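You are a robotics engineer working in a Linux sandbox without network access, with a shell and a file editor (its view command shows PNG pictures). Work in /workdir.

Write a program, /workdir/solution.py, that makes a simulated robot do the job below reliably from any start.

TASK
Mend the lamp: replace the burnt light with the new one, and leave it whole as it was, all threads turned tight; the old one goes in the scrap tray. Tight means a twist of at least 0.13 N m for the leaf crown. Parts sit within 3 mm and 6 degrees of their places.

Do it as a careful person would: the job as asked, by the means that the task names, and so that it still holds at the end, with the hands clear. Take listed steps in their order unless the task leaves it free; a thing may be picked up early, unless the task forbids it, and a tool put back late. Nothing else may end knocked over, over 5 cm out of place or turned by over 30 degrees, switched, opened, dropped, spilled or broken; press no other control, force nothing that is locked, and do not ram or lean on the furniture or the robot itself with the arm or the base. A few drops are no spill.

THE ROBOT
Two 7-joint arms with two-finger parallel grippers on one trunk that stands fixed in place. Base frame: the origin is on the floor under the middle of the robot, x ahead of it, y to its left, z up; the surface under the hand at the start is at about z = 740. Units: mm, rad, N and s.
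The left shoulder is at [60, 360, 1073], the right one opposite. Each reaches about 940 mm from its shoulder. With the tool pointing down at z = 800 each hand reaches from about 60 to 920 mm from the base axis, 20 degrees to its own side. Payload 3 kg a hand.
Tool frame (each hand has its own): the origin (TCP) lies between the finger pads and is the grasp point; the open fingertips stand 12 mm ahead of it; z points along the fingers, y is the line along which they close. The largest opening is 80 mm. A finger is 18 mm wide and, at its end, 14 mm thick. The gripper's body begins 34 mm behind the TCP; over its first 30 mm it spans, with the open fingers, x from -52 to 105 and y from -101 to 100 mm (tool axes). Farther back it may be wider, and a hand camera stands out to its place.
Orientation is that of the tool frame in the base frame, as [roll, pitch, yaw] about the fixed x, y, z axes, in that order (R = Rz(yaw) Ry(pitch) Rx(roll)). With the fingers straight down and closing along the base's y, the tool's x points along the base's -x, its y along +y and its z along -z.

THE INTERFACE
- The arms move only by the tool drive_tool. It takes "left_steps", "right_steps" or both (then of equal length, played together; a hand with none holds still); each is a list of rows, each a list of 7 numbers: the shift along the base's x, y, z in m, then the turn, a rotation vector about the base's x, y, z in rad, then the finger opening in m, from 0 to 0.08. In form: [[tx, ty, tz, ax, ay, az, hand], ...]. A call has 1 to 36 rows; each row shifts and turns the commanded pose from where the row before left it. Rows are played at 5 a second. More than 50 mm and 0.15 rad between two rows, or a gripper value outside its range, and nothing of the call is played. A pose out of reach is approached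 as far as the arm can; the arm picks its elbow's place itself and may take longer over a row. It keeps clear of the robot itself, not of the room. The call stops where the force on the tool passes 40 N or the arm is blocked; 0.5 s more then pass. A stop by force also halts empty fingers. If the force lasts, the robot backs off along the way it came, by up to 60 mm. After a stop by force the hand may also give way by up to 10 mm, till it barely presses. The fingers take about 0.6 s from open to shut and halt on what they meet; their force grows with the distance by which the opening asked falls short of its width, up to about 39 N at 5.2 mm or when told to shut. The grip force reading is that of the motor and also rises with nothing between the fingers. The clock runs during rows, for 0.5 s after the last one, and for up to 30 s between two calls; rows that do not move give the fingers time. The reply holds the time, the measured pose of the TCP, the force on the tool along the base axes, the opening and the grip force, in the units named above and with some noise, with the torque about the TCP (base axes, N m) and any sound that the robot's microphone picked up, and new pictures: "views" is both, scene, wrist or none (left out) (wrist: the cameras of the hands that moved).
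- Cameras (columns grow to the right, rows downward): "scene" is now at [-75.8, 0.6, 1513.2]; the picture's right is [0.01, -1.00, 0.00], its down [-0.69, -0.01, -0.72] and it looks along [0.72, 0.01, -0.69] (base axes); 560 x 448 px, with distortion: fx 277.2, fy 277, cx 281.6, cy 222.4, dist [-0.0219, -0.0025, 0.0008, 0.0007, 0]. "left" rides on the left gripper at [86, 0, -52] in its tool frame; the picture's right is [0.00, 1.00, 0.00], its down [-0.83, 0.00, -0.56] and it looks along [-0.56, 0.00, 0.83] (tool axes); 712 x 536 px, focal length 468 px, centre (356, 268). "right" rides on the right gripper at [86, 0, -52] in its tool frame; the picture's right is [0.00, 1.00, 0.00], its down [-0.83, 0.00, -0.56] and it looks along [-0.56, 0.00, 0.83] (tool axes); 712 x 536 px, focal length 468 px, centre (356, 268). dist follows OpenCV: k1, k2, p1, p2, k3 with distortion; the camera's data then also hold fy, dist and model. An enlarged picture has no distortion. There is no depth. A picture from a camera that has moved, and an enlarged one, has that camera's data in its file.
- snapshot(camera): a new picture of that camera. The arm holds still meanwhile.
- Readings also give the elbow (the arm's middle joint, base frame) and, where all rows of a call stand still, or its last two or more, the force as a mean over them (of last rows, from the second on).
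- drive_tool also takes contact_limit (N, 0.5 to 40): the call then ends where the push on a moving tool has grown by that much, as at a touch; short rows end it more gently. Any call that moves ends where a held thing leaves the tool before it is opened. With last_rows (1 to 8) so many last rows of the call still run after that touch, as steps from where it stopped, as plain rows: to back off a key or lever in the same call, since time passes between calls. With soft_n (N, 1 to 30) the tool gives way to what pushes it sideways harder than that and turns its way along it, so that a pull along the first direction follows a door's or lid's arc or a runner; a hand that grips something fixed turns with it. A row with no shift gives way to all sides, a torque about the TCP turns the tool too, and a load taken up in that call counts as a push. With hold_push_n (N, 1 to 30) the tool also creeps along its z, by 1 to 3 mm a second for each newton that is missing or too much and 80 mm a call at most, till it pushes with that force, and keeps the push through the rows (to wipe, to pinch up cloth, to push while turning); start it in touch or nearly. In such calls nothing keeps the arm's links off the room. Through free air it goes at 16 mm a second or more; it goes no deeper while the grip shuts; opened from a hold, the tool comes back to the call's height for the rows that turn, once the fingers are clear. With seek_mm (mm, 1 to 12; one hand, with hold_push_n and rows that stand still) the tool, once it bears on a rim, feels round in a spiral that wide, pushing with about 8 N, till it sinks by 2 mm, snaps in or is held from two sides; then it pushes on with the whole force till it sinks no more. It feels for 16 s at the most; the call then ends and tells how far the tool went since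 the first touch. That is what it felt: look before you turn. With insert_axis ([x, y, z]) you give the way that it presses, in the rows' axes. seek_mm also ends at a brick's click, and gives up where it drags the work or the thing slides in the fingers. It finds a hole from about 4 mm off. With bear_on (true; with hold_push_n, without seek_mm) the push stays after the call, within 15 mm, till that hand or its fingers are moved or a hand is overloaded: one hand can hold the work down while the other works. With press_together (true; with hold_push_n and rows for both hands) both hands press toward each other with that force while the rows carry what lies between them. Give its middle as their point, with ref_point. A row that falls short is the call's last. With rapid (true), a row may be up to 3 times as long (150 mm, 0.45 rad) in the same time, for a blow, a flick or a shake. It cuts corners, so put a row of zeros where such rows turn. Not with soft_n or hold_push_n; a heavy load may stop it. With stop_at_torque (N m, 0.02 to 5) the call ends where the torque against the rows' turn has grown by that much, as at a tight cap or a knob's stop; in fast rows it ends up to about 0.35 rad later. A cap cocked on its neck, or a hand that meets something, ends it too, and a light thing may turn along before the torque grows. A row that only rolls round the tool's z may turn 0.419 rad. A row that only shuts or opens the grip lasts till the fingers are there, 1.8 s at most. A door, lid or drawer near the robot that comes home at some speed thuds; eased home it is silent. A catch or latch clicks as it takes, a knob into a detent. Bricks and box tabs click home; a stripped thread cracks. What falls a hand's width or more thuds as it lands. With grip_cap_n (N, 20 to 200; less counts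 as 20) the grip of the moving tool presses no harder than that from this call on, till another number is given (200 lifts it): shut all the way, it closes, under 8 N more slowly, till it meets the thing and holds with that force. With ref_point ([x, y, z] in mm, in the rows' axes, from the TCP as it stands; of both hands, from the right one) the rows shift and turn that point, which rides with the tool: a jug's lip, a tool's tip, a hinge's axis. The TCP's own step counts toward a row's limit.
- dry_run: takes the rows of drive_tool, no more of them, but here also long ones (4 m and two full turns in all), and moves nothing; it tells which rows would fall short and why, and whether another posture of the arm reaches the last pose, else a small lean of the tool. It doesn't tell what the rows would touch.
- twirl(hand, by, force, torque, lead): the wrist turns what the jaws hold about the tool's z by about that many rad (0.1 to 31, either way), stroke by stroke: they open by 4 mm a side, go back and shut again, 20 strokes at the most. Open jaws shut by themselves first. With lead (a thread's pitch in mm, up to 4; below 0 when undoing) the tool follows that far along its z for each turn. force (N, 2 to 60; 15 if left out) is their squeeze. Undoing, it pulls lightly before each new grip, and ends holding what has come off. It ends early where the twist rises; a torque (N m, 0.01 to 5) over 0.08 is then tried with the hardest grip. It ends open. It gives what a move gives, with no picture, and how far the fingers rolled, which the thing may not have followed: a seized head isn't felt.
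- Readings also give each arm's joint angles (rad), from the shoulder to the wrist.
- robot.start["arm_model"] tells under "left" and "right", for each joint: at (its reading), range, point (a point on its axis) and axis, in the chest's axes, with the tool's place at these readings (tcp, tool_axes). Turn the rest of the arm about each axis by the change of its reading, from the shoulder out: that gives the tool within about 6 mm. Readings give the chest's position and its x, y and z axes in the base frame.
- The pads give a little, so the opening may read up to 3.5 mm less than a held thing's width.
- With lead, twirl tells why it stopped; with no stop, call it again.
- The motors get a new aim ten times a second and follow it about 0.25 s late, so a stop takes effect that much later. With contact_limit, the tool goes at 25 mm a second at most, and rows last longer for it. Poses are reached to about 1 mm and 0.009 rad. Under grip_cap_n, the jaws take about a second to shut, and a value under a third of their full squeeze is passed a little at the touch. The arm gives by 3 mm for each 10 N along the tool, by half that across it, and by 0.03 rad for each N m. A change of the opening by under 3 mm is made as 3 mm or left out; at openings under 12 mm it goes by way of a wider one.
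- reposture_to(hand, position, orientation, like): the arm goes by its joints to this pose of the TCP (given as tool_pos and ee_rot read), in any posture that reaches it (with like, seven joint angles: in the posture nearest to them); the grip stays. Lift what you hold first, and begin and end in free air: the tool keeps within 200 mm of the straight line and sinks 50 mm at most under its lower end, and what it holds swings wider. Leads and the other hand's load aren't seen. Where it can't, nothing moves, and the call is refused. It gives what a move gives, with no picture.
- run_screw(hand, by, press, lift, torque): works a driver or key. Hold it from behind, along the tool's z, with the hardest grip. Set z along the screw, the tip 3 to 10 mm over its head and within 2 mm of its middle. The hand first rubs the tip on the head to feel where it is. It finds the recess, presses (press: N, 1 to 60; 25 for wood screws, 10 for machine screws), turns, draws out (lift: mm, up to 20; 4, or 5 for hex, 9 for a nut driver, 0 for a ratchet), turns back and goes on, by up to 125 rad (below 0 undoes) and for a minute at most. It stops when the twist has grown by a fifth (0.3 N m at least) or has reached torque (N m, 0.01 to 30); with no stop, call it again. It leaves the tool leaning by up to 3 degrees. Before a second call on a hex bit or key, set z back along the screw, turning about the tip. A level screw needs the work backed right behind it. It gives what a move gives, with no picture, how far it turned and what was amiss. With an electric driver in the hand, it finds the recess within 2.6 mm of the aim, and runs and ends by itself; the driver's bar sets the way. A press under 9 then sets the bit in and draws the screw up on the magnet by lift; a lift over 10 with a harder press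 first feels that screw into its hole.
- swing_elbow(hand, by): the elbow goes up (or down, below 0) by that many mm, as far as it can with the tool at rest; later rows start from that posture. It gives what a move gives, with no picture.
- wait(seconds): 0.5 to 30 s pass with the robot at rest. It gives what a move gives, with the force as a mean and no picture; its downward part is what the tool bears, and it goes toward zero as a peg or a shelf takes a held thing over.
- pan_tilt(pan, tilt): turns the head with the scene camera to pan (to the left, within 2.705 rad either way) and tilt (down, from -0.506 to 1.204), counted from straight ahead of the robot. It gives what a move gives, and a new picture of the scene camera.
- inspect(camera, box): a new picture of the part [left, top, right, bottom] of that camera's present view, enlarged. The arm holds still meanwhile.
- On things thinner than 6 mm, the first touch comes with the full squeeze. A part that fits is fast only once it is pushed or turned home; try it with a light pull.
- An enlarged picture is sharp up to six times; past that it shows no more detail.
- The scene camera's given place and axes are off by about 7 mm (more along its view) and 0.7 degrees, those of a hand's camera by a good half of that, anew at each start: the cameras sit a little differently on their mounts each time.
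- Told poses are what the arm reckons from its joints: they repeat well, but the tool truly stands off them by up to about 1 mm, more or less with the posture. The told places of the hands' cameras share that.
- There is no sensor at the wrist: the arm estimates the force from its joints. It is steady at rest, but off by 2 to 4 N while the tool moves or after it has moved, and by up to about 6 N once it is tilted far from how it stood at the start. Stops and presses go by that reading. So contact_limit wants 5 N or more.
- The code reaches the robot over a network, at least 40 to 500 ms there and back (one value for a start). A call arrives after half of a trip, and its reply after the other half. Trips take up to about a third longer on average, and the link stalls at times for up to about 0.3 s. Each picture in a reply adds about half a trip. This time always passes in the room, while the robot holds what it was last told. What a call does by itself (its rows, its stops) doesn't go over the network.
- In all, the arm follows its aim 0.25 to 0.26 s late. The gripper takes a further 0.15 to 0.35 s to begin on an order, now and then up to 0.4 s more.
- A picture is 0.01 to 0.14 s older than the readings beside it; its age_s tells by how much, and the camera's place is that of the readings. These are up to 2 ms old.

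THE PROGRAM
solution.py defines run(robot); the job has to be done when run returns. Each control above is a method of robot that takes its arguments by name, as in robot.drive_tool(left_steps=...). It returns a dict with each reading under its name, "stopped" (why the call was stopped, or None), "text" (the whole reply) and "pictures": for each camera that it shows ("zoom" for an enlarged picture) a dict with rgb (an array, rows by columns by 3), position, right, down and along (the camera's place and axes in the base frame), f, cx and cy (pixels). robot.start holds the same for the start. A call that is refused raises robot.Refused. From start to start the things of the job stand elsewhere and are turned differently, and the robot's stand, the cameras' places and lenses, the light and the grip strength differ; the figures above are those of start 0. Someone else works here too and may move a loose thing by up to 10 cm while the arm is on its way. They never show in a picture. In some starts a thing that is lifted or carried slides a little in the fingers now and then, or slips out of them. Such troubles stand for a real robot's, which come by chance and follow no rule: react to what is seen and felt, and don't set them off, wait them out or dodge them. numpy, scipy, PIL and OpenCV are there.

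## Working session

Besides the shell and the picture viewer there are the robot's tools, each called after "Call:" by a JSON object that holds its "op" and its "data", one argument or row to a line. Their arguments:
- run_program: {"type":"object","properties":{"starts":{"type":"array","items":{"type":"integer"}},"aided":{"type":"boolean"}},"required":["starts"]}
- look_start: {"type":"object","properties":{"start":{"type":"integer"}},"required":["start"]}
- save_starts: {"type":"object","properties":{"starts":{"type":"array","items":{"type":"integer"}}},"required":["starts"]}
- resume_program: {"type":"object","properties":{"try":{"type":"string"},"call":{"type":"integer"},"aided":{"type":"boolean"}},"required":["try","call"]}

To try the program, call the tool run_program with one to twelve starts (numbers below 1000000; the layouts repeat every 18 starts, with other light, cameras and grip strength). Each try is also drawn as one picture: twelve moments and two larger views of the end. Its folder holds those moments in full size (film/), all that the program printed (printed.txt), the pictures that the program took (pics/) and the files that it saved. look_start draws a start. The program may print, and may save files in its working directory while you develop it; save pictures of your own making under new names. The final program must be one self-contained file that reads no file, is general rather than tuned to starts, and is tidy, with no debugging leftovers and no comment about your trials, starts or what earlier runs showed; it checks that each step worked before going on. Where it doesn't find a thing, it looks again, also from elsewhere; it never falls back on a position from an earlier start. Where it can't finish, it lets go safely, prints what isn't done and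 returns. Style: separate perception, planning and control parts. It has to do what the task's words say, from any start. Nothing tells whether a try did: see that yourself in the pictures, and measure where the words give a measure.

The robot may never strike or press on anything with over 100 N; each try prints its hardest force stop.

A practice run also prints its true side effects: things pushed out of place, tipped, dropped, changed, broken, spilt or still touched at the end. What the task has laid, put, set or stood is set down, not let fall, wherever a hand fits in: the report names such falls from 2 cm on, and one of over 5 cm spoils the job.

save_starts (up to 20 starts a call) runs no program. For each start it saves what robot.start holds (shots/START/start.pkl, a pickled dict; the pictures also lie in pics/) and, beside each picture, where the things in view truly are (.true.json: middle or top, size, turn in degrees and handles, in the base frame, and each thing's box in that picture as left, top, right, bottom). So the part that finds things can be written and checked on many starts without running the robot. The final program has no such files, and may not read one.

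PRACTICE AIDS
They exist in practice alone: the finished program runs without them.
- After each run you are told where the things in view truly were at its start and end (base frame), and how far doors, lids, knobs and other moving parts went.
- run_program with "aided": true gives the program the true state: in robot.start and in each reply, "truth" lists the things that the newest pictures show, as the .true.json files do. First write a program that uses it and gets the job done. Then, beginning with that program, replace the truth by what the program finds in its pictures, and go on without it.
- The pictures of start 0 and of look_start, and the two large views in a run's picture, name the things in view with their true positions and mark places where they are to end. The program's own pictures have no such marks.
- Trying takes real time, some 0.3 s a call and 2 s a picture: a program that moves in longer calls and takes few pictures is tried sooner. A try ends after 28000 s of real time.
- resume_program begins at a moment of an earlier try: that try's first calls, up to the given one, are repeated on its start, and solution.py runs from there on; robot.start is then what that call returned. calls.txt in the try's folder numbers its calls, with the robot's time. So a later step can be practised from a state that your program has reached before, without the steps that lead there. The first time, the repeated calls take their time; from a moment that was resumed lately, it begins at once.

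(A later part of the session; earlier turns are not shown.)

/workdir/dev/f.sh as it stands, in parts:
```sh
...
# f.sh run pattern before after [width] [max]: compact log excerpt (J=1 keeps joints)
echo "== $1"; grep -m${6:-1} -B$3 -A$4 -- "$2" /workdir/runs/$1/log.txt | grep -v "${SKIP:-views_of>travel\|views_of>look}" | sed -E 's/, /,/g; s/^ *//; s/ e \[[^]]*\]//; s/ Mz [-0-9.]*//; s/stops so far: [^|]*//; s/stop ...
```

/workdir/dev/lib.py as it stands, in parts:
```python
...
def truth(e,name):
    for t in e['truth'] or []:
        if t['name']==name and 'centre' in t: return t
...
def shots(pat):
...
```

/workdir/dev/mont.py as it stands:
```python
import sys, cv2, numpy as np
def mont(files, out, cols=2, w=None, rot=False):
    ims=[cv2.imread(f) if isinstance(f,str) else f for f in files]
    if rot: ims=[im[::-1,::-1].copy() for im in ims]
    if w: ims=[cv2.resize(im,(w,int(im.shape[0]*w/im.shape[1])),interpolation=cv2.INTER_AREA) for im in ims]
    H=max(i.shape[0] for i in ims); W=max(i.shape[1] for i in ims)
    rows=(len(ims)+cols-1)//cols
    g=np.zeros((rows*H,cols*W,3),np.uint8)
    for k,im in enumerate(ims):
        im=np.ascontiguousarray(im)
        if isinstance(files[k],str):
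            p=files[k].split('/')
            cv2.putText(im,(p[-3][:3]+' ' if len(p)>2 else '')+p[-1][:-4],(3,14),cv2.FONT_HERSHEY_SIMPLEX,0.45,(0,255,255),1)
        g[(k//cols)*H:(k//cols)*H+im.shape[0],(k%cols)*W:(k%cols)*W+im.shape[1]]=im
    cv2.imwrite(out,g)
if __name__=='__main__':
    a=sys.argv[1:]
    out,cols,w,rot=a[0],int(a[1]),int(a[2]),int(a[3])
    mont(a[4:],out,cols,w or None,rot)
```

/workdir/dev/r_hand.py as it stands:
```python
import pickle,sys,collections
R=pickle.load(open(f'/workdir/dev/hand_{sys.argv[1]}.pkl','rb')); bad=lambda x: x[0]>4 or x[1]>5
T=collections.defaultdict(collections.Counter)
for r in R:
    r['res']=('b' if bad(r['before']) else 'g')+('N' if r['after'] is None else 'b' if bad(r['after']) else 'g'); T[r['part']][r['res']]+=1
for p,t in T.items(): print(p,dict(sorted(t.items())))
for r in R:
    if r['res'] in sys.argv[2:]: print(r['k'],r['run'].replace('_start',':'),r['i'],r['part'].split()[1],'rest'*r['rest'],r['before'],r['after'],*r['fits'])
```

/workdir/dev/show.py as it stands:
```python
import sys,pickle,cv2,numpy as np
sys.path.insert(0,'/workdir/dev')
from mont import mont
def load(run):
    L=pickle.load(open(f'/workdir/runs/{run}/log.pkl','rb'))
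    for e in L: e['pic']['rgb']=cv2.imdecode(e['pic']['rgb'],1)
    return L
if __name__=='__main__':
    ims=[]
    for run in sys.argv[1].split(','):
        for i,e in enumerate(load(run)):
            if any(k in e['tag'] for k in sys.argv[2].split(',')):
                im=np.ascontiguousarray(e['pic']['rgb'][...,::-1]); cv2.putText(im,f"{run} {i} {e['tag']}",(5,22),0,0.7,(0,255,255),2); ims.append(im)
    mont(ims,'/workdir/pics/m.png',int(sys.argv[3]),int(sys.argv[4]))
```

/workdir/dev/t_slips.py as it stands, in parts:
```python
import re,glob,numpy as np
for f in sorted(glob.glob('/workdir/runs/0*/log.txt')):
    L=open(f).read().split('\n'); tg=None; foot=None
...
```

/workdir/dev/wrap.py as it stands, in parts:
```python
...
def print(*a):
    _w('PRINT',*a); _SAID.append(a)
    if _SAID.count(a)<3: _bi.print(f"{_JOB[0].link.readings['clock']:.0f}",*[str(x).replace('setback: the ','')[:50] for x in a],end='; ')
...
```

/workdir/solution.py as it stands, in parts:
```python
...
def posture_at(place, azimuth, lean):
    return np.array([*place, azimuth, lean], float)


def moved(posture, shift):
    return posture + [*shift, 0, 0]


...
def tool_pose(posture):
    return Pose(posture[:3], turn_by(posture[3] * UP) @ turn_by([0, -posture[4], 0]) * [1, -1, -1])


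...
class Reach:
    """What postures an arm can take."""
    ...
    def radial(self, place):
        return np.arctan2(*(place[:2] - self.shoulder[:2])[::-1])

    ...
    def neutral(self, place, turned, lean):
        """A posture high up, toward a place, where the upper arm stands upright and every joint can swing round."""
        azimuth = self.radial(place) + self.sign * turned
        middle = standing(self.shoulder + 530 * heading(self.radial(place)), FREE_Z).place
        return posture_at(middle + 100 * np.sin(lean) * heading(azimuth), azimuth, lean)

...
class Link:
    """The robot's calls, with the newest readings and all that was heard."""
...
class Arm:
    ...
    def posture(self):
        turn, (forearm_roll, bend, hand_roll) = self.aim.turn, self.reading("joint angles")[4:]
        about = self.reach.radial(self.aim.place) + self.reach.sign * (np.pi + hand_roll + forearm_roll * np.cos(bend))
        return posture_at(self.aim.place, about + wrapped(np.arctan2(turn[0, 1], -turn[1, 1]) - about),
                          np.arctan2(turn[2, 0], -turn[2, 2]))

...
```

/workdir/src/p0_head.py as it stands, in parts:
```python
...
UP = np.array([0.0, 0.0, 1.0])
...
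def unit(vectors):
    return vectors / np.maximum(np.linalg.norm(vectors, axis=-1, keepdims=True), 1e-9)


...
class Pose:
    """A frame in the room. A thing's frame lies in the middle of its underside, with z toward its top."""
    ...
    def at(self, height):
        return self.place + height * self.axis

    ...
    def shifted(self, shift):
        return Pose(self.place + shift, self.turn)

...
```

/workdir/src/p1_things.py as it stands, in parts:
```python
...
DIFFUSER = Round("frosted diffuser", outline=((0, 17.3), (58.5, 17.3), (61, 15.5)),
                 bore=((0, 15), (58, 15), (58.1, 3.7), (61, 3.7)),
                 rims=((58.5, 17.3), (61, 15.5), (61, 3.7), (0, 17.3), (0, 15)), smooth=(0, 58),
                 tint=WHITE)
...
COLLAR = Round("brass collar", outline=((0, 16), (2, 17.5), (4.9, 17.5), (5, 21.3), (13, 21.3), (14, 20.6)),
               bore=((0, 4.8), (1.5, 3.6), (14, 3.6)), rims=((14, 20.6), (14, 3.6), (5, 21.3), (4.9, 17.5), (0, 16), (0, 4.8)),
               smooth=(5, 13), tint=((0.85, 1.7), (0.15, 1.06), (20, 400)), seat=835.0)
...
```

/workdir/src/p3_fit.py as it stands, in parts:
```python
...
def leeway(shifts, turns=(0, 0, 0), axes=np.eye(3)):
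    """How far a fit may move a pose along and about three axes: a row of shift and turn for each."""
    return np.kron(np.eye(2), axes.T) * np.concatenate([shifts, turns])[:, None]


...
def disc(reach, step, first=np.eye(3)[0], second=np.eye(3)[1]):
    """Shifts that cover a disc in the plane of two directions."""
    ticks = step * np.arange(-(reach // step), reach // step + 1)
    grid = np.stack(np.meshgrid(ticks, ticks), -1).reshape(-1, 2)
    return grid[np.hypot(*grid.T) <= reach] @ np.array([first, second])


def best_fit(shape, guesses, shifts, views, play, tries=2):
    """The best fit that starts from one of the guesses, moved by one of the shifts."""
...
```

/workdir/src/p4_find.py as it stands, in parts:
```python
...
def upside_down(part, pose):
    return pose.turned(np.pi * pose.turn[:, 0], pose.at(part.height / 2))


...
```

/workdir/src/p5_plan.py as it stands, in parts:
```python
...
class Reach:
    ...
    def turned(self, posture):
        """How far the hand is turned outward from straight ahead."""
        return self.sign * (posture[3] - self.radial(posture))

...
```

```bash
cd /workdir && grep -l "reposture_to was refused" runs/*/log.txt; echo; for f in runs/0{19,2}*/log.txt; do grep -B1 "untwist>untwist" $f | grep -v "^--" | awk -v f=$f '{print f, $0}' ; done | sed -E 's/runs\///; s/\/log.txt//; s/ e \[[^]]*\]//; s/ F \[[^]]*\]//; s/ Mz [-0-9.]*//; s/(Q \[[^]]*\]).*/\1/; s/, /,/g' | grep -v "g 80.0\|g 79.9" | cut -c1-170 | head -60; cat /tmp/hand.out; cat /tmp/seek_dist.out
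```

```text
runs/020_start4/log.txt
runs/028_start179/log.txt

021_start10 #328 511 l travel>untwist [571.1,616.6,1020.4] 1.2 0.618 g 0.0  Q [-1.911,0.237,1.541,2.285,-1.164,0.723,-1.489]
021_start10 #329 514 l untwist>untwist [534.4,597.0,1020.0] 1.2 0.002 g 0.0  Q [-0.761,0.005,0.298,2.201,-0.005,0.934,-2.398]
021_start10 #330 515 l untwist>untwist [534.4,596.9,1020.0] 1.2 0.002 g 0.0  Q [-0.761,0.005,0.298,2.201,-0.005,0.935,-2.396]
021_start10 #345 545 l travel>untwist [554.5,332.4,1020.0] 2.11 0.621 g 75.1  Q [-1.789,-0.374,1.918,2.03,-0.147,1.367,-0.888]
021_start10 #346 549 l untwist>untwist [589.4,329.4,1020.0] 2.1 -0.002 g 75.1  Q [-0.22,0.007,0.278,2.199,0.002,0.939,-0.979]
021_start10 #347 550 l untwist>untwist [589.3,329.3,1020.2] 2.1 -0.002 g 75.1  Q [-0.22,0.007,0.278,2.199,0.002,0.939,-0.979]
021_start3 #403 595 l travel>untwist [570.7,616.0,1020.2] 1.2 0.619 g 0.0  Q [1.155,0.424,-1.581,2.386,-0.115,0.337,-2.173]
021_start3 #404 598 l untwist>untwist [533.9,597.3,1019.8] 1.2 0.005 g 0.0  Q [-0.278,0.003,-0.187,2.206,0.0,0.927,-2.403]
021_start3 #405 599 l untwist>untwist [534.0,597.1,1020.1] 1.2 0.005 g 0.0  Q [-0.276,0.002,-0.187,2.206,0.0,0.927,-2.403]
021_start3 #487 727 l travel>untwist [571.1,615.8,1020.3] 1.2 0.618 g 0.0  Q [1.159,0.387,-1.588,2.388,-0.188,0.332,-2.122]
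021_start3 #488 731 l untwist>untwist [534.3,597.1,1019.5] 1.2 0.002 g 0.0  Q [-0.182,0.007,-0.281,2.201,0.0,0.934,-2.402]
021_start3 #489 732 l untwist>untwist [534.5,597.1,1019.3] 1.2 0.002 g 0.0  Q [-0.182,0.007,-0.281,2.201,0.0,0.934,-2.4]
021_start3 #511 766 r travel>untwist [360.3,146.5,1019.7] 1.04 0.623 g 45.5  Q [-1.244,-0.052,2.316,2.431,0.257,0.054,-3.348]
021_start3 #512 771 r untwist>untwist [330.7,95.8,1020.0] 0.54 0.0 g 45.5  Q [-0.066,0.009,1.103,2.203,-0.009,0.934,-2.639]
021_start3 #513 772 r untwist>untwist [330.5,95.8,1020.0] 0.54 0.0 g 45.5  Q [-0.066,0.01,1.103,2.203,-0.009,0.934,-2.639]
021_start3 #566 849 r travel>untwist [433.9,94.3,1020.2] 0.89 0.621 g 45.5  Q [-1.637,-0.04,2.541,2.435,0.157,0.054,-3.271]
021_start3 #567 854 r untwist>untwist [396.5,49.6,1020.2] 0.38 -0.002 g 45.5  Q [-0.07,0.009,0.955,2.199,-0.009,0.939,-2.634]
021_start3 #568 855 r untwist>untwist [396.4,49.5,1020.2] 0.38 -0.002 g 45.5  Q [-0.07,0.009,0.955,2.199,-0.009,0.939,-2.634]
021_start3 #583 880 l travel>untwist [571.0,615.8,1020.1] 1.2 0.618 g 0.0  Q [1.155,0.419,-1.581,2.384,-0.119,0.337,-2.169]
021_start3 #584 884 l untwist>untwist [533.6,596.9,1019.7] 1.2 -0.002 g 0.0  Q [-0.26,0.003,-0.204,2.204,0.005,0.932,-2.409]
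021_start3 #585 885 l untwist>untwist [533.8,596.9,1019.6] 1.2 -0.002 g 0.0  Q [-0.26,0.003,-0.204,2.204,0.005,0.932,-2.409]
021_start3 #656 993 r travel>untwist [433.7,94.3,1020.0] 0.89 0.621 g 45.5  Q [-1.602,-0.042,2.51,2.435,0.173,0.052,-3.279]
021_start3 #657 998 r untwist>untwist [397.3,49.4,1020.2] 0.39 -0.002 g 45.5  Q [-0.101,0.012,0.984,2.199,-0.01,0.937,-2.639]
021_start3 #658 998 r untwist>untwist [397.3,49.5,1020.1] 0.39 -0.002 g 45.5  Q [-0.101,0.012,0.986,2.199,-0.01,0.937,-2.639]
021_start3 #673 1024 l travel>untwist [571.1,616.3,1019.9] 1.2 0.614 g 0.0  Q [1.15,0.394,-1.58,2.381,-0.169,0.342,-2.138]
021_start3 #674 1028 l untwist>untwist [534.0,596.8,1019.8] 1.2 0.004 g 0.0  Q [-0.291,0.003,-0.171,2.204,-0.002,0.93,-2.407]
021_start3 #675 1028 l untwist>untwist [534.2,596.8,1019.7] 1.2 0.004 g 0.0  Q [-0.291,0.003,-0.171,2.204,0.0,0.93,-2.407]
021_start3 #746 1136 r travel>untwist [434.2,94.0,1020.0] 0.88 0.623 g 45.5  Q [-1.607,-0.04,2.512,2.436,0.148,0.051,-3.259]
021_start3 #747 1141 r untwist>untwist [396.8,49.4,1020.2] 0.39 0.005 g 45.5  Q [-0.22,0.005,1.103,2.206,-0.007,0.927,-2.639]
021_start3 #748 1142 r untwist>untwist [396.8,49.5,1020.1] 0.39 0.005 g 45.5  Q [-0.22,0.005,1.103,2.206,-0.007,0.927,-2.641]
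021_start3 #763 1167 l travel>untwist [571.4,616.2,1020.0] 1.2 0.62 g 0.0  Q [1.154,0.421,-1.58,2.384,-0.12,0.337,-2.171]
021_start3 #764 1170 l untwist>untwist [533.8,597.3,1020.2] 1.2 0.002 g 0.0  Q [-0.267,0.003,-0.197,2.203,0.0,0.934,-2.41]
021_start3 #765 1172 l untwist>untwist [534.0,597.2,1020.1] 1.2 0.002 g 0.0  Q [-0.267,0.005,-0.197,2.203,0.0,0.934,-2.409]
021_start3 #836 1294 r travel>untwist [433.5,93.8,1019.9] 0.88 0.621 g 45.5  Q [-1.583,-0.04,2.484,2.436,0.124,0.052,-3.239]
021_start3 #837 1299 r untwist>untwist [396.2,49.4,1020.3] 0.38 0.002 g 45.5  Q [-0.3,0.009,1.183,2.203,-0.01,0.934,-2.635]
021_start3 #838 1300 r untwist>untwist [396.2,49.5,1020.3] 0.38 0.002 g 45.5  Q [-0.3,0.009,1.183,2.203,-0.01,0.934,-2.635]
021_start3 #863 1337 l travel>untwist [640.2,457.9,1019.6] 0.17 0.623 g 0.0  Q [1.445,-0.949,-1.531,2.292,-1.607,0.771,-2.147]
021_start3 #864 1340 l untwist>untwist [583.1,448.2,1019.7] 0.66 0.004 g 0.0  Q [-0.031,0.003,-0.136,2.204,0.0,0.93,-2.646]
021_start3 #865 1341 l untwist>untwist [583.0,447.9,1020.1] 0.66 0.004 g 0.0  Q [-0.03,0.003,-0.136,2.204,0.0,0.93,-2.646]
021_start6 #331 568 l travel>untwist [570.8,616.5,1020.1] 1.2 0.625 g 30.1  Q [-2.114,-0.04,1.684,2.325,-0.878,0.51,-1.639]
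021_start6 #332 572 l untwist>untwist [534.2,597.5,1020.1] 1.2 0.002 g 30.1  Q [-1.424,0.009,0.96,2.203,-0.009,0.932,-2.403]
021_start6 #333 573 l untwist>untwist [534.2,597.5,1020.2] 1.2 0.002 g 30.1  Q [-1.424,0.009,0.962,2.203,-0.01,0.932,-2.403]
021_start7 #406 695 l travel>untwist [570.5,615.0,1020.0] 1.19 0.607 g 76.0  Q [1.161,0.398,-1.588,2.386,-0.138,0.342,-2.171]
021_start7 #407 699 l untwist>untwist [533.9,597.3,1019.8] 1.2 0.003 g 76.0  Q [-0.236,0.005,-0.227,2.203,-0.003,0.934,-2.403]
021_start7 #408 700 l untwist>untwist [534.0,597.3,1019.9] 1.2 0.003 g 76.0  Q [-0.236,0.005,-0.227,2.203,-0.003,0.932,-2.403]
022_start102 #220 311 l travel>untwist [508.4,-20.2,1020.1] -0.71 0.62 g 45.9  Q [1.333,0.347,-0.841,1.874,-2.426,-0.496,-0.653]
022_start102 #221 315 l untwist>untwist [464.4,17.3,1019.8] -0.2 0.003 g 45.9  Q [0.918,0.003,-0.215,2.204,0.0,0.93,-2.641]
022_start102 #222 316 l untwist>untwist [464.3,17.3,1019.8] -0.2 0.003 g 45.9  Q [0.918,0.003,-0.215,2.204,0.0,0.93,-2.641]
022_start103 #274 430 l travel>untwist [570.3,616.5,1019.8] 1.21 0.611 g 46.1 stops so far: 2,the hardest at 40 N Q [1.154,0.4,-1.583,2.381,-0.157,0.349,-2.143]
022_start103 #275 433 l untwist>untwist [534.2,597.4,1020.6] 1.2 0.004 g 46.1 stops so far: 2,the hardest at 40 N Q [-0.251,0.005,-0.211,2.201,-0.003,0.934,-2.407]
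022_start103 #276 434 l untwist>untwist [534.1,597.2,1019.8] 1.2 0.004 g 46.1 stops so far: 2,the hardest at 40 N Q [-0.251,0.005,-0.211,2.203,-0.003,0.934,-2.407]
022_start110 #85 169 l travel>untwist [571.1,615.8,1020.4] 1.2 0.62 g 39.0  Q [-1.897,0.105,1.496,2.304,-1.04,0.613,-1.552]
022_start110 #86 173 l untwist>untwist [534.1,597.4,1020.0] 1.2 -0.003 g 39.0  Q [-0.911,0.007,0.449,2.199,-0.002,0.939,-2.403]
022_start110 #87 174 l untwist>untwist [534.0,597.3,1020.0] 1.2 0.0 g 39.0  Q [-0.911,0.005,0.449,2.201,-0.003,0.937,-2.402]
022_start111 #258 396 l travel>untwist [571.0,616.2,1020.1] 1.2 0.621 g 45.6  Q [1.155,0.386,-1.587,2.382,-0.216,0.344,-2.096]
022_start111 #259 400 l untwist>untwist [533.5,597.3,1020.1] 1.2 0.005 g 45.6  Q [-0.3,0.002,-0.164,2.206,-0.002,0.929,-2.407]
022_start111 #260 401 l untwist>untwist [533.6,597.3,1019.9] 1.2 0.005 g 45.6  Q [-0.3,0.002,-0.164,2.206,-0.002,0.929,-2.405]
023_start13 #420 808 l travel>untwist [570.9,615.9,1020.6] 1.2 0.621 g 40.8  Q [-1.883,0.646,1.641,2.264,-1.464,1.072,-1.391]
023_start13 #421 811 l untwist>untwist [534.1,597.6,1019.4] 1.2 0.0 g 40.8  Q [-0.995,0.007,0.532,2.201,-0.005,0.934,-2.402]
023_start13 #422 812 l untwist>untwist [534.2,597.5,1019.6] 1.2 0.0 g 40.8  Q [-0.995,0.007,0.532,2.201,-0.005,0.934,-2.402]grep: runs/019*/log.txt: No such file or directory
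```

```bash
cd /workdir && cat > dev/t_untw.py <<'E'
import glob,re,ast
seen=set()
for f in sorted(glob.glob('runs/02*/log.txt')):
    L=open(f).read().splitlines(); n=0
    for a,b in zip(L,L[1:]):
        if 'travel>untwist' in a or 'untwist>feel' in a and 'untwist>feel' not in b:
            q=ast.literal_eval(re.search(r'Q (\[[^]]*\])',a).group(1)); g=re.search(r' g ([\d.]+)',a).group(1)
            if abs(q[4])>1.8 or 'refus' in b:
                n+=1
                if n<3: print(f[5:-8],a.split()[2],g,[round(x,2) for x in q],'REFUSED' if 'refus' in b else 'ok')
E
python dev/t_untw.py; grep -m2 -B2 "reposture_to was refused" runs/020_start4/log.txt | cut -c1-250
```

```text
020_start10 l 55.0 [0.5, 0.34, -0.44, 1.96, -2.85, -0.57, -0.27] ok
020_start10 l 55.0 [0.51, 0.32, -0.45, 1.97, -2.86, -0.58, -0.26] ok
020_start4 l 26.4 [2.56, -0.91, -2.11, 1.45, -0.07, 0.9, 1.84] REFUSED
020_start4 l 26.4 [2.56, -0.91, -2.11, 1.45, -0.07, 0.9, 1.84] REFUSED
020_start8 l 29.9 [0.85, 0.5, -0.57, 1.56, -2.6, -0.57, -0.42] ok
020_start8 l 29.9 [0.81, 0.5, -0.52, 1.55, -2.62, -0.57, -0.41] ok
020_start9 l 54.3 [0.22, 0.72, -0.24, 1.57, -2.85, -0.57, -0.24] ok
020_start9 l 54.3 [0.22, 0.69, -0.24, 1.58, -2.85, -0.57, -0.24] ok
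021_start4 l 80.0 [-2.2, -0.45, 2.01, 1.92, -2.15, -0.57, -0.86] ok
022_start102 l 45.9 [1.33, 0.35, -0.84, 1.87, -2.43, -0.5, -0.65] ok
023_start14 l 30.1 [0.64, 0.32, -0.65, 1.84, -2.62, -0.47, -0.47] ok
023_start22 r 30.1 [0.74, 0.3, -0.6, 1.85, -2.67, -0.45, -0.42] ok
023_start22 r 46.1 [1.04, 0.36, -0.9, 1.89, -2.39, -0.49, -0.68] ok
024_start49 l 80.0 [-1.76, -0.43, 2.05, 1.92, -2.18, -0.56, -0.85] ok
025_start139 l 80.0 [-1.74, -0.44, 2.02, 1.92, -2.16, -0.56, -0.86] ok
025_start140 r 46.3 [1.23, 0.58, -1.29, 1.88, -2.3, -0.56, -0.38] ok
026_start157 l 80.0 [-1.75, -0.43, 2.04, 1.92, -2.18, -0.55, -0.84] ok
027_start157 l 80.0 [-1.75, -0.43, 2.03, 1.92, -2.16, -0.56, -0.85] ok
027_start166 r 45.6 [0.98, 0.34, -0.82, 1.88, -2.44, -0.47, -0.63] ok
027_start170 l 61.0 [0.69, 0.34, -0.78, 1.86, -2.48, -0.49, -0.59] ok
028_start179 l 54.1 [1.3, 0.4, -0.98, 1.88, -2.29, -0.55, -0.76] REFUSED
028_start179 l 54.1 [1.3, 0.4, -0.98, 1.88, -2.29, -0.55, -0.76] REFUSED
   DRY left left hand would fall short: row 29 (row 29: joint 1, 2 at its end (1 is at the shoulder); short by 43.0 mm and 0.122 rad; another posture of the arm reaches the last pose)
#339 555 l travel>untwist [785.4, 162.3, 1019.3] -1.47 0.716 e [-0.5, -0.5, -0.7] F [0.4, 0.6, -2.5] Mz -0.02 g 26.4  Q [2.557, -0.911, -2.108, 1.454, -0.068, 0.904, 1.84] [329.1, 452.9, 1233.0]
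PRINT setback: reposture_to was refused: it found no way there; nothing moved
--
   DRY left left hand would fall short: row 28, 29 (row 28: joint 1, 2 at its end (1 is at the shoulder); short by 33.0 mm and 0.087 rad; another posture of the arm reaches the last pose)
#360 562 l travel>untwist [785.5, 162.4, 1019.2] -1.47 0.717 e [-0.4, -0.4, -0.8] F [1.4, 0.9, -1.7] Mz -0.06 g 26.4  Q [2.557, -0.913, -2.108, 1.454, -0.068, 0.902, 1.84] [329.1, 452.9, 1233.0]
PRINT setback: reposture_to was refused: it found no way there; nothing moved
```

```bash
cd /workdir && cat > dev/fk.py <<'E'
from lib import *
S=pickle.load(open(sorted(glob.glob('shots/*/start.pkl'))[0],'rb')); AM=S['arm_model']
def fk(side,q):
    m=AM[side]; J=m['joints'] if 'joints' in m else [dict(at=a,point=p,axis=x) for a,p,x in zip(m['at'],m['point'],m['axis'])]
    T=Pose(np.zeros(3))
    for j,a in zip(J,q): T=T@Pose(np.zeros(3)).turned((a-j['at'])*np.array(j['axis'],float),np.array(j['point'],float))
    return (T@Pose(np.array(m['tcp'],float),np.array(m['tool_axes'],float).T)).shifted(1073*UP)
if __name__=='__main__':
    print([j['range'] for j in AM['left']['joints']] if 'joints' in AM['left'] else AM['left']['range'])
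    for n,a,b in (('refused',[1.302,0.4,-0.977,1.88,-2.292,-0.55,-0.757],[0.58,0,0,2.2,0,0.934,-2.64]),('ok',[1.192,0.34,-0.763,1.848,-2.496,-0.503,-0.588],[0.698,0.005,-0.075,2.201,0.003,0.934,-2.641]),
        ('ok',[1.333,0.347,-0.841,1.874,-2.426,-0.496,-0.653],[0.918,0.003,-0.215,2.204,0.0,0.93,-2.641]),('ok',[-1.76, -0.43, 2.05, 1.92, -2.18, -0.56, -0.85],[0,0,0,2.2,0,.934,-2.64])):
        P=np.array([fk('left',q).place for q in np.linspace(a,b,21)]); d=unit(P[-1]-P[0]); off=np.linalg.norm(np.cross(P-P[0],d),axis=1)
        print(n,P[0],P[-1],'sink',(min(P[0,2],P[-1,2])-P[:,2].min()).round(),'off',off.max().round(),'off2',np.linalg.norm(P-np.linspace(P[0],P[-1],21),axis=1).max().round())
E
python dev/fk.py; cat /tmp/hand.out; ls -la dev/hand_dist.pkl; cat /tmp/seek_dist.out
```

```text
[[-2.86234, 2.86234], [-1.72788, 1.72788], [-2.86234, 2.86234], [0.10472, 3.03687], [-2.86234, 2.86234], [-0.57596, 3.12414], [-3.64774, 2.07694]]
refused [ 551.32   37.21 1019.36] [ 504.09   68.98 1023.32] sink 0.0 off 84.0 off2 141.0
ok [ 537.64   16.35 1020.8 ] [ 490.47   50.26 1020.23] sink 0.0 off 83.0 off2 148.0
ok [ 508.36  -19.65 1019.77] [ 464.45   17.23 1020.34] sink 0.0 off 83.0 off2 145.0
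ok [ 552.41   42.39 1018.01] [ 590.95  359.94 1023.32] sink 0.0 off 267.0 off2 267.0
-rw-r--r-- 1 agent agent 356277 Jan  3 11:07 dev/hand_dist.pkl
```

```bash
cd /workdir && python - <<'E'
import glob,re,ast,collections
C=collections.Counter()
for f in sorted(glob.glob('runs/02[2-8]*/log.txt')):
    for a in open(f):
        if '>travel ' in a and ' Q ' in a:
            q=ast.literal_eval(re.search(r'Q (\[[^]]*\])',a).group(1))
            if 1.5<abs(q[4])<=2.3 and q[5]<-0.2: C[f[5:-8],a.split()[2],a.split()[3],round(q[4],1),round(q[5],1)]+=1
for k,v in C.items(): print(*k,v)
E
python dev/r_hand.py base; python dev/r_hand.py dist gb gN | cut -c1-200
```

```text
022_start102 l views_of>travel -2.2 -0.6 1
022_start103 l thread>travel -1.7 -0.3 1
022_start103 l thread>travel -2.0 -0.4 1
023_start13 l close_in>travel -1.9 -0.4 1
023_start13 l thread>travel -2.0 -0.2 1
023_start13 l thread>travel -2.2 -0.4 1
023_start22 r carry>travel -2.0 -0.5 2
023_start22 r carry>travel -1.9 -0.5 1
023_start22 r views_of>travel -2.2 -0.5 1
023_start22 r carry>travel -2.0 -0.4 1
023_start22 r set_down>travel -1.9 -0.3 1
023_start23 l views_of>travel -2.2 -0.4 1
025_start140 r carry>travel -1.9 -0.4 1
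025_start140 r set_down>travel -1.8 -0.4 1
026_start158 l views_of>travel -2.1 -0.5 1
026_start158 l views_of>travel -2.1 -0.4 1
027_start163 l close_in>travel -1.8 -0.3 1
027_start163 l thread>travel -2.1 -0.6 1
027_start163 l carry>travel -2.0 -0.3 1
027_start163 l set_down>travel -2.0 -0.3 1
027_start163 l views_of>travel -2.2 -0.3 2
027_start163 l close_in>travel -2.0 -0.4 1
027_start163 l views_of>travel -2.2 -0.4 1
027_start163 l close_in>travel -1.9 -0.3 1
027_start166 r carry>travel -2.1 -0.4 1
027_start166 r set_down>travel -2.1 -0.3 1
028_start175 l thread>travel -2.1 -0.4 1
028_start179 l close_in>travel -2.2 -0.5 1
028_start179 l carry>travel -2.2 -0.5 1
028_start179 l set_down>travel -2.1 -0.4 1
leaf crown {'bb': 6, 'gN': 18, 'gb': 9, 'gg': 297}
brass collar {'bb': 6, 'gg': 327}
citrine shade {'bb': 2, 'bg': 3, 'gN': 2, 'gb': 4, 'gg': 348}
frosted diffuser {'bN': 15, 'bb': 3, 'gN': 9, 'gg': 358}
burnt light {'gN': 1, 'gb': 1, 'gg': 168}
new light {'bb': 3, 'gN': 4, 'gb': 1, 'gg': 195}
leaf crown {'bN': 3, 'bb': 3, 'gN': 25, 'gb': 1, 'gg': 298}
brass collar {'bN': 4, 'bb': 2, 'gg': 327}
citrine shade {'bb': 1, 'bg': 4, 'gN': 1, 'gg': 353}
frosted diffuser {'bN': 15, 'bb': 3, 'gN': 9, 'gg': 358}
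burnt light {'gN': 1, 'gb': 1, 'gg': 168}
new light {'bN': 1, 'bb': 2, 'gN': 4, 'gg': 196}
266 021:9 49 light rest (0.7, 0.4) None (71, 0.72, 0.7, 0.4) (71, 0.71, 0.7, 0.9) (70, 0.71, 0.8, 0.7)
268 021:9 55 light  (0.6, 0.5) None (52, 0.85, 0.9, 0.7) (53, 0.86, 1.1, 1.0) (53, 0.86, 1.2, 1.1)
340 023:16 15 crown rest (1.4, 0.4) None (3, 0.17, 1.3, 0.4) (3, 0.2, 1.2, 0.4) (4, 0.19, 5.8, 20.2)
341 023:16 16 crown  (1.4, 0.0) None (3, 0.19, 1.3, 0.1) (3, 0.19, 0.8, 1.5) (6, 0.4, 13.2, 24.1)
582 024:20 52 light rest (0.9, 0.5) None (49, 0.6, 1.3, 0.5) (48, 0.6, 1.2, 2.2) (48, 0.6, 1.3, 0.2)
618 024:22 68 diffuser rest (0.4, 0.0) None (59, 0.72, 0.5, 0.0) (59, 0.71, 1.1, 2.9) (59, 0.71, 1.4, 3.3)
658 024:41 20 crown rest (1.4, 0.6) None (0, 0.0, 1.4, 0.6) (2, 0.25, 4.0, 27.4) (2, 0.26, 4.1, 27.6)
659 024:41 21 crown  (1.7, 0.2) None (0, 0.0, 1.7, 0.2) (3, 0.17, 0.6, 3.1) (7, 0.39, 15.7, 27.3)
690 024:42 20 crown rest (1.5, 0.9) None (0, 0.0, 1.5, 0.9) (4, 0.23, 4.6, 19.8) (4, 0.21, 5.2, 19.9)
691 024:42 21 crown  (1.6, 1.1) None (0, 0.0, 1.6, 1.1) (4, 0.3, 2.5, 27.0) (8, 0.45, 12.4, 19.2)
723 024:42 76 crown rest (1.5, 1.0) None (3, 0.21, 1.5, 1.0) (5, 0.28, 4.0, 12.8) (6, 0.39, 3.3, 7.1)
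724 024:42 77 crown  (1.7, 0.4) None (2, 0.17, 1.7, 0.4) (3, 0.28, 4.1, 16.3) (7, 0.46, 12.0, 21.1)
732 024:43 22 crown  (0.7, 0.2) None (2, 0.2, 0.5, 0.3) (2, 0.23, 0.9, 2.3) (5, 0.34, 15.5, 23.0)
758 024:44 20 crown rest (3.5, 3.3) (4.3, 3.3) (15, 0.36, 4.3, 3.3) (24, 0.48, 3.4, 1.8) (23, 0.46, 2.3, 2.3)
769 024:44 45 diffuser rest (2.0, 0.7) None (65, 0.66, 1.9, 0.6) (65, 0.66, 1.9, 0.4) (65, 0.67, 1.8, 0.6)
771 024:44 50 light  (3.3, 0.7) (4.7, 0.6) (59, 0.62, 4.7, 0.6) (59, 0.62, 5.0, 0.2) (57, 0.6, 5.4, 0.9)
796 024:44 90 crown rest (0.9, 1.2) None (3, 0.25, 1.0, 1.2) (6, 0.46, 0.6, 3.1) (9, 0.43, 9.1, 26.4)
935 024:49 22 crown rest (1.3, 0.2) None (1, 0.06, 1.3, 0.2) (5, 0.34, 2.1, 6.2) (5, 0.34, 2.1, 6.4)
936 024:49 23 crown  (0.7, 0.7) None (1, 0.04, 0.7, 0.7) (5, 0.3, 7.5, 18.8) (4, 0.26, 7.5, 17.9)
959 024:49 76 crown rest (1.2, 0.1) None (-1, -0.02, 1.1, 0.1) (4, 0.2, 5.2, 20.7) (5, 0.28, 3.8, 13.6)
960 024:49 77 crown  (0.8, 0.2) None (-1, -0.0, 0.9, 0.2) (4, 0.31, 6.5, 26.6) (8, 0.44, 13.6, 23.6)
1090 025:130 50 crown rest (0.9, 0.2) None (3, 0.25, 0.8, 0.2) (5, 0.29, 1.0, 0.6) (6, 0.31, 3.7, 2.5)
1184 025:138 54 crown rest (1.1, 0.8) None (4, 0.27, 1.6, 0.8) (5, 0.29, 0.6, 0.4) (5, 0.3, 4.7, 3.4)
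1259 025:141 58 crown rest (1.3, 1.2) None (4, 0.24, 1.4, 1.2) (7, 0.4, 1.2, 1.2) (9, 0.52, 9.7, 19.2)
1260 025:141 59 crown  (1.9, 0.4) None (2, 0.18, 2.1, 0.3) (4, 0.28, 7.0, 16.8) (8, 0.47, 11.1, 17.8)
1373 026:153 30 diffuser rest (1.6, 0.1) None (18, 0.34, 1.8, 0.1) (33, 0.45, 0.8, 0.4) (33, 0.44, 0.8, 0.4)
1374 026:153 31 diffuser  (0.9, 0.0) None (50, 0.56, 0.7, 0.0) (56, 0.61, 0.9, 0.6) (57, 0.61, 1.1, 0.5)
1442 026:154 15 crown rest (2.0, 0.9) None (2, 0.21, 1.7, 0.9) (5, 0.34, 1.8, 0.9) (4, 0.36, 1.4, 3.1)
1484 026:155 48 light  (3.9, 0.5) None (29, 0.62, 3.7, 0.2) (34, 0.71, 3.3, 0.3) (35, 0.72, 3.1, 0.2)
1639 027:153 68 crown rest (0.5, 0.3) None (3, 0.25, 0.9, 0.3) (3, 0.26, 0.9, 0.5) (5, 0.28, 1.9, 1.1)
1667 027:157 66 crown rest (2.9, 0.5) None (1, 0.19, 2.8, 0.5) (6, 0.38, 3.0, 0.6) (6, 0.38, 2.8, 0.7)
1669 027:157 70 crown rest (0.7, 0.2) None (3, 0.25, 0.7, 0.2) (3, 0.26, 0.6, 0.2) (4, 0.28, 2.6, 1.6)
1672 027:158 15 crown rest (0.2, 0.5) None (2, 0.24, 0.6, 0.5) (4, 0.33, 0.3, 3.2) (4, 0.33, 1.8, 3.2)
1673 027:158 16 crown  (0.7, 0.3) None (3, 0.26, 0.4, 0.3) (4, 0.35, 0.9, 3.0) (6, 0.34, 14.2, 25.9)
1696 027:162 50 light rest (1.7, 0.3) None (47, 0.57, 2.0, 0.3) (47, 0.57, 2.0, 0.3) (48, 0.58, 2.4, 0.4)
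1701 027:162 60 diffuser rest (2.5, 0.7) None (12, 0.3, 2.0, 0.8) (21, 0.39, 2.7, 4.0) (29, 0.46, 2.8, 5.6)
1703 027:162 67 diffuser rest (1.6, 0.1) None (24, 0.42, 1.2, 0.1) (25, 0.42, 1.6, 0.0) (34, 0.51, 1.6, 0.9)
1704 027:162 68 diffuser  (2.2, 0.1) None (42, 0.56, 2.3, 0.0) (53, 0.66, 2.1, 0.0) (53, 0.66, 1.9, 0.1)
1730 027:163 54 diffuser rest (2.4, 2.0) None (28, 0.41, 5.7, 2.0) (44, 0.46, 9.2, 19.4) (42, 0.5, 2.7, 5.1)
1903 027:164 21 crown rest (0.9, 0.0) None (3, 0.26, 0.9, 0.0) (4, 0.36, 0.9, 3.4) (8, 0.52, 8.6, 3.8)
2047 027:170 56 diffuser  (1.0, 1.4) None (43, 0.54, 1.5, 1.2) (63, 0.71, 1.1, 0.9) (63, 0.71, 1.0, 0.9)
2052 027:170 83 shade rest (0.8, 0.4) None (27, 0.3, 0.6, 0.5) (44, 0.37, 5.1, 10.3) (49, 0.37, 7.5, 0.1)
```

```bash
cd /workdir && grep -n "reposture" runs/028_start179/calls.txt | head -3 | cut -c1-400; sed -n 336,339p runs/028_start179/calls.txt | cut -c1-200; cat src/p*.py > solution.py; cat >> solution.py <<'E'

def run(robot):
    link=Link(robot) if 'left' in robot.start.get('pictures',{}) else None
    r=robot.wait(seconds=0.5); print(r['left_tool_pos'],r['left_joint angles'])
    reach=Reach('left'); here=np.array(r['left_tool_pos']); rad=reach.radial(here)
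    def attempt(name,posture,like):
        try:
            kw={} if like is None else dict(like=np.array(like).tolist())
            r=robot.reposture_to(hand='left',position=posture[:3].tolist(),orientation=Rotation.from_matrix(tool_pose(posture).turn).as_euler('xyz').tolist(),**kw)
            print(name,'OK',r['left_joint angles'],r['left_finger_gap']); return True
        except robot.Refused as e: print(name,'refused',e)
    for turned,lean,dz in ((0.5,0,0),(0.5,0,-40),(0.5,0,50),(1.0,0,0),(1.5,0,0),(0.5,0.3,0),(0,0.6,0)):
        if attempt((turned,lean,dz),moved(reach.neutral(here,turned,lean),dz*UP),[-rad,0,0,2.2,0,0.95-lean,turned-np.pi]): break
E
```

```text
581:581 754.3 s reposture_to
336 603.6 s dry_run
337 605.9 s drive_tool
338 607.4 s drive_tool
339 607.9 s dry_run
```

Call:
{"op": "resume_program", "data": {
  "try": "028_start179",
  "call": 337
}}

```text
start 179: the program ran to its end; ended at 611 s after 8 calls; force stops 0; side effects: pine shade is still touched; picture: runs/029_start179/film.png
truly, at the start (base frame, mm): citrine shade middle [685.0, 110.0, 804.0], turned -90.0 degrees; brass collar middle [685.0, 110.0, 842.0], turned -90.0 degrees; new light middle [667.0, -126.0, 748.0], turned -78.0 degrees; leaf crown middle [685.0, 110.0, 871.0], turned -90.0 degrees; scrap tray top [750.0, -18.0, 744.0], turned -11.0 degrees; marble lamp foot middle [685.0, 110.0, 800.0], turned -90.0 degrees; scrap tray middle [750.0, -18.0, 751.0], turned -11.0 degrees; pineapple lamp leaflet middle [966.0, 163.0, 873.0], turned -96.0 degrees
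truly, at the end (base frame, mm): frosted diffuser middle [686.0, 110.0, 798.0], turned -95.0 degrees; citrine shade middle [560.0, 32.0, 997.0], turned 26.0 degrees; brass collar middle [534.0, 187.0, 747.0], turned -98.0 degrees; leaf crown middle [754.0, 260.0, 762.0], turned 161.0 degrees; burnt light middle [743.0, -17.0, 752.0], turned 58.0 degrees; scrap tray top [751.0, -18.0, 744.0], turned -11.0 degrees; marble lamp foot middle [686.0, 109.0, 800.0], turned -90.0 degrees; scrap tray middle [751.0, -18.0, 751.0], turned -11.0 degrees
[552.0, 37.3, 1020.3] [1.302, 0.4, -0.977, 1.88, -2.292, -0.55, -0.759]
(0.5, 0, 0) refused it found no way there; nothing moved
(0.5, 0, -40) refused it found no way there; nothing moved
(0.5, 0, 50) refused it found no way there; nothing moved
(1.0, 0, 0) refused it found no way there; nothing moved
(1.5, 0, 0) refused it found no way there; nothing moved
(0.5, 0.3, 0) refused it found no way there; nothing moved
(0, 0.6, 0) refused it found no way there; nothing moved
```

```bash
cd /workdir && cat /tmp/seek_dist.out | cut -c1-400; ls /tmp/*.out
```

```text
Counter({('wide', 'none'): 338, ('wide', 'ok'): 235, ('close', 'ok'): 199, ('wide', 'FALSE'): 88, ('close', 'none'): 38, ('close', 'FALSE'): 21, ('wide', 'MISS'): 11, ('wide', 'rough'): 7})
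ok close {'leaf crown': [0.46, 0.47, 0.48, 0.5], 'frosted diffuser': [0.57, 0.62, 0.63, 0.66], 'new light': [0.44, 0.46, 0.53, 0.53], 'brass collar': [0.48, 0.79, 0.85, 0.86], 'burnt light': [0.56, 0.57, 0.57, 0.58], 'citrine shade': [0.7, 0.71, 0.73, 0.74]}
15 020_start11 31 frosted diffuser wide rough 0.75 24.8 32 90 4.7
24 020_start12 44 new light wide FALSE 0.41 221.0 87 0 2.6
29 020_start2 6 new light wide FALSE 0.47 285.7 64 0 3.5
37 020_start3 52 citrine shade wide rough 0.72 12.8 3 90 6.4
65 020_start7 6 new light wide FALSE 0.44 239.6 66 0 2.0
82 020_start8 47 burnt light wide MISS 0 0 0 0 1.1
83 020_start8 48 burnt light wide MISS 0 0 0 0 0.1
84 020_start8 49 burnt light wide FALSE 0.53 451.9 68 0 5.5
127 014_start20 6 new light wide rough 0.85 1.2 180 0 0.3
145 014_start25 6 new light wide FALSE 0.46 239.6 66 0 3.9
146 014_start25 7 new light wide FALSE 0.5 270.7 61 0 4.9
237 021_start2 60 brass collar wide MISS 0 0 0 0 5.5
238 021_start2 61 brass collar wide FALSE 0.6 285.6 96 0 6.0
240 021_start2 69 brass collar wide MISS 0 0 0 0 4.4
241 021_start2 70 brass collar wide FALSE 0.45 267.8 95 0 8.9
248 021_start3 63 citrine shade wide MISS 0 0 0 154 10.2
250 021_start3 67 citrine shade wide MISS 0 0 0 154 2.7
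283 021_start5 62 citrine shade wide FALSE 0.84 0 0 None 6.7
284 021_start5 64 citrine shade close FALSE 0.72 0 0 None 6.4
293 021_start7 6 new light wide FALSE 0.46 239.3 66 0 2.0
315 022_start100 6 new light wide FALSE 0.92 0 0 None 0.3
316 022_start100 8 new light close FALSE 0.88 0 0 None 1.5
317 022_start101 6 new light wide FALSE 0.87 0 0 None 4.2
318 022_start101 8 new light close FALSE 0.88 0 0 None 0.9
319 022_start102 6 new light wide FALSE 0.94 0 0 None 0.3
320 022_start102 8 new light close FALSE 0.88 0 0 None 0.8
321 022_start103 11 new light wide FALSE 0.92 0 0 None 0.4
322 022_start103 13 new light close FALSE 0.9 0 0 None 1.0
323 022_start103 41 new light wide FALSE 0.91 0 0 None 5.8
324 022_start103 43 new light close FALSE 0.9 0 0 None 0.7
325 022_start104 6 new light wide FALSE 0.93 0 0 None 6.9
326 022_start104 8 new light close FALSE 0.89 0 0 None 1.8
327 022_start104 38 burnt light wide FALSE 0.91 0 0 None 0.5
328 022_start104 40 burnt light close FALSE 0.83 0 0 None 2.2
329 022_start105 6 new light wide FALSE 0.91 0 0 None 6.1
330 022_start105 8 new light close FALSE 0.85 0 0 None 1.7
331 022_start106 6 new light wide FALSE 0.92 0 0 None 7.5
332 022_start106 8 new light close FALSE 0.87 0 0 None 1.7
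333 022_start106 34 new light wide FALSE 0.94 0 0 None 0.7
334 022_start106 36 new light close FALSE 0.87 0 0 None 2.0
335 022_start107 6 new light wide FALSE 0.94 0 0 None 2.3
336 022_start107 8 new light close FALSE 0.91 0 0 None 0.9
337 022_start108 6 new light wide FALSE 0.94 0 0 None 6.6
338 022_start108 8 new light close FALSE 0.89 0 0 None 0.9
339 022_start109 6 new light wide FALSE 0.94 0 0 None 0.3
340 022_start109 8 new light close FALSE 0.87 0 0 None 1.6
341 022_start110 6 new light wide FALSE 0.91 0 0 None 1.1
342 022_start110 8 new light close FALSE 0.88 0 0 None 0.9
343 022_start110 16 leaf crown wide FALSE 0.67 0 0 None 0.8
344 022_start110 18 leaf crown close FALSE 0.6 0 0 None 3.7
345 022_start111 6 new light wide FALSE 0.92 0 0 None 4.6
346 022_start111 8 new light close FALSE 0.88 0 0 None 0.9
347 022_start111 38 burnt light wide FALSE 0.94 0 0 None 0.3
348 022_start111 40 burnt light close FALSE 0.82 0 0 None 1.0
505 023_start19 30 burnt light wide FALSE 0.53 0 0 None 2.8
509 023_start19 35 burnt light wide FALSE 0.5 0 0 None 7.3
516 023_start20 6 new light wide FALSE 0.52 285.4 65 0 2.1
550 023_start21 54 burnt light wide FALSE 0.52 0 0 None 2.2
554 023_start21 58 burnt light wide FALSE 0.51 1027.7 19 90 4.3
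713 023_start22 56 new light wide MISS 0 0 0 32 1.1
715 023_start22 58 new light wide FALSE 0.41 92.6 46 32 2.1
717 023_start22 61 new light wide FALSE 0.45 126.9 126 32 1.9
735 023_start22 82 new light wide MISS 0 0 0 32 1.1
811 023_start23 46 burnt light wide FALSE 0.88 0 0 None 0.3
812 023_start23 48 burnt light close FALSE 0.8 0 0 None 1.0
822 024_start20 6 new light wide FALSE 0.5 286.3 64 0 1.9
828 024_start20 44 new light wide FALSE 0.92 0 0 None 3.0
842 024_start40 36 new light wide FALSE 0.94 0 0 None 0.4
843 024_start40 38 new light close FALSE 0.87 0 0 None 1.1
880 024_start44 73 frosted diffuser wide rough 0.86 3.6 180 0 2.7
888 024_start45 36 burnt light wide rough 0.56 2.0 8 90 0.9
894 024_start45 45 burnt light wide rough 0.57 1.9 8 90 0.9
904 024_start46 30 burnt light wide FALSE 0.92 0 0 None 0.5
905 024_start46 32 burnt light close FALSE 0.81 0 0 None 0.9
/tmp/hand.out
/tmp/seek.out
/tmp/seek_dist.out
```

```bash
cd /workdir && python - <<'E'
s=open('solution.py').read(); s=s[:s.rindex('    for turned,lean,dz')]
s+='''    p=posture_at(here,-0.59,0.607)
    if attempt('same',p,[-rad,0,0,2.2,0,0.35,-np.pi]): 
        attempt('then',reach.neutral(here,0.5,0),[-rad,0,0,2.2,0,0.95,0.5-np.pi]); return
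    r=robot.swing_elbow(hand='left',by=100); print(r['left_joint angles'],r['left_elbow'])
    if attempt('swung',reach.neutral(here,0.5,0),[-rad,0,0,2.2,0,0.95,0.5-np.pi]): return
    if attempt('nolike',reach.neutral(here,0.5,0),None): return
    r=robot.drive_tool(left_steps=[[0,0,0,0,0,0,0.08]]*3); print(r['left_joint angles'])
    attempt('empty',reach.neutral(here,0.5,0),[-rad,0,0,2.2,0,0.95,0.5-np.pi])
'''
open('solution.py','w').write(s)
E
```

```text
(no output)
```

Call:
{"op": "resume_program", "data": {
  "try": "028_start179",
  "call": 337
}}

```text
start 179: the program ran to its end; ended at 617 s after 7 calls; force stops 0; side effects: none; picture: runs/030_start179/film.png
truly, at the start (base frame, mm): citrine shade middle [685.0, 110.0, 804.0], turned -90.0 degrees; brass collar middle [685.0, 110.0, 842.0], turned -90.0 degrees; new light middle [667.0, -126.0, 748.0], turned -78.0 degrees; leaf crown middle [685.0, 110.0, 871.0], turned -90.0 degrees; scrap tray top [750.0, -18.0, 744.0], turned -11.0 degrees; marble lamp foot middle [685.0, 110.0, 800.0], turned -90.0 degrees; scrap tray middle [750.0, -18.0, 751.0], turned -11.0 degrees; pineapple lamp leaflet middle [966.0, 163.0, 873.0], turned -96.0 degrees
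truly, at the end (base frame, mm): frosted diffuser middle [686.0, 110.0, 798.0], turned -95.0 degrees; citrine shade middle [680.0, -102.0, 768.0], turned 15.0 degrees; brass collar middle [534.0, 187.0, 747.0], turned -98.0 degrees; leaf crown middle [754.0, 260.0, 762.0], turned 161.0 degrees; burnt light middle [752.0, -19.0, 752.0], turned 65.0 degrees; scrap tray top [765.0, -20.0, 744.0], turned -1.0 degrees; marble lamp foot middle [686.0, 109.0, 800.0], turned -90.0 degrees; scrap tray middle [765.0, -20.0, 751.0], turned -1.0 degrees
[552.0, 37.3, 1020.3] [1.302, 0.4, -0.977, 1.88, -2.292, -0.55, -0.759]
same refused it found no way there; nothing moved
[1.164, 0.347, -0.787, 1.852, -2.47, -0.51, -0.611] [177.9, 233.9, 1350.0]
swung refused it found no way there; nothing moved
nolike refused it found no way there; nothing moved
[1.164, 0.347, -0.787, 1.852, -2.47, -0.51, -0.611]
empty OK [0.691, 0.003, -0.11, 2.203, 0.002, 0.935, -2.642] 80.0
```

```bash
cd /workdir && cat > dev/t_flip.py <<'E'
from lib import *
from multiprocessing import Pool
import collections
def one(run):
    out=[]; seen=collections.Counter()
    for e in shots(run):
        if not e['tag'].endswith(('close_in look','set_down look')): continue
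        P={k:p for k,p in e['parts'].items()}
        part=min(P,key=lambda k:np.linalg.norm(P[k].at(k.height/2)-e['p']+50*UP))
        if part not in(DIFFUSER,COLLAR): continue
        t=truth(e,part.name); pose=P[part]
        if not t or np.linalg.norm(pose.at(part.height/2)-t['centre'])>10 or np.hypot(*(pose.place-e['foot'].place)[:2])<15: continue
        level=np.sin(pose.tilt)<0.05
        seen[part.name,level,t['tilt']>90]+=1
        if seen[part.name,level,t['tilt']>90]>3: continue
        f=[best_fit(part,[p],disc(10,0.8),[e['view']],leeway((5,5,0.3 if level else 1),[0.004 if level else 0.1]*3)) for p in(pose,upside_down(part,pose))]
        out.append((run,e['i'],part.name,round(np.degrees(pose.tilt)),t['tilt'],[round(float(x.support)) for x in f],[round(float(x.agreement),2) for x in f]))
    return out
if __name__=='__main__':
    R=sum(Pool(2).map(one,[f.split('/')[1] for f in sorted(glob.glob('runs/02[3-8]*/log.pkl'))],1),[]); pickle.dump(R,open('dev/flip.pkl','wb'))
    for n in('frosted diffuser','brass collar'):
        good=[r for r in R if r[2]==n and r[3] in(0,180) and abs(r[3]-r[4])<10]
        print(n,len(good),'right belief: margins',sorted(r[5][0]-r[5][1] for r in good)[:12],'ag',sorted(round(r[6][0]-r[6][1],2) for r in good)[:8])
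        for r in R:
            if r[2]==n and r not in good: print(*r)
E
timeout 560 python dev/t_flip.py
```

```text
frosted diffuser 132 right belief: margins [11, 13, 14, 22, 29, 30, 30, 32, 33, 33, 33, 34] ag [0.09, 0.1, 0.11, 0.13, 0.17, 0.18, 0.18, 0.19]
024_start22 55 frosted diffuser 90 90 [79, 78] [0.84, 0.82]
024_start22 58 frosted diffuser 90 90 [78, 76] [0.82, 0.81]
024_start22 59 frosted diffuser 88 90 [82, 80] [0.85, 0.84]
024_start44 44 frosted diffuser 90 90 [83, 57] [0.72, 0.56]
024_start49 55 frosted diffuser 90 90 [86, 80] [0.89, 0.81]
026_start153 29 frosted diffuser 90 90 [80, 65] [0.72, 0.61]
026_start153 32 frosted diffuser 90 90 [69, 67] [0.64, 0.61]
026_start153 42 frosted diffuser 90 90 [81, 76] [0.84, 0.8]
027_start162 40 frosted diffuser 88 90 [78, 90] [0.82, 0.89]
027_start162 43 frosted diffuser 90 90 [70, 89] [0.76, 0.88]
027_start162 59 frosted diffuser 90 90 [74, 83] [0.66, 0.74]
027_start163 53 frosted diffuser 87 90 [69, 88] [0.63, 0.77]
027_start163 103 frosted diffuser 0 180 [89, 107] [0.75, 0.87]
027_start163 107 frosted diffuser 0 180 [96, 118] [0.79, 0.94]
027_start163 142 frosted diffuser 0 180 [89, 108] [0.75, 0.88]
027_start170 54 frosted diffuser 90 90 [83, 75] [0.85, 0.8]
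brass collar 133 right belief: margins [31, 33, 33, 33, 33, 33, 34, 34, 35, 35, 35, 35] ag [0.35, 0.35, 0.35, 0.35, 0.36, 0.36, 0.36, 0.36]
024_start43 62 brass collar 0 180 [49, 76] [0.62, 0.63]
```

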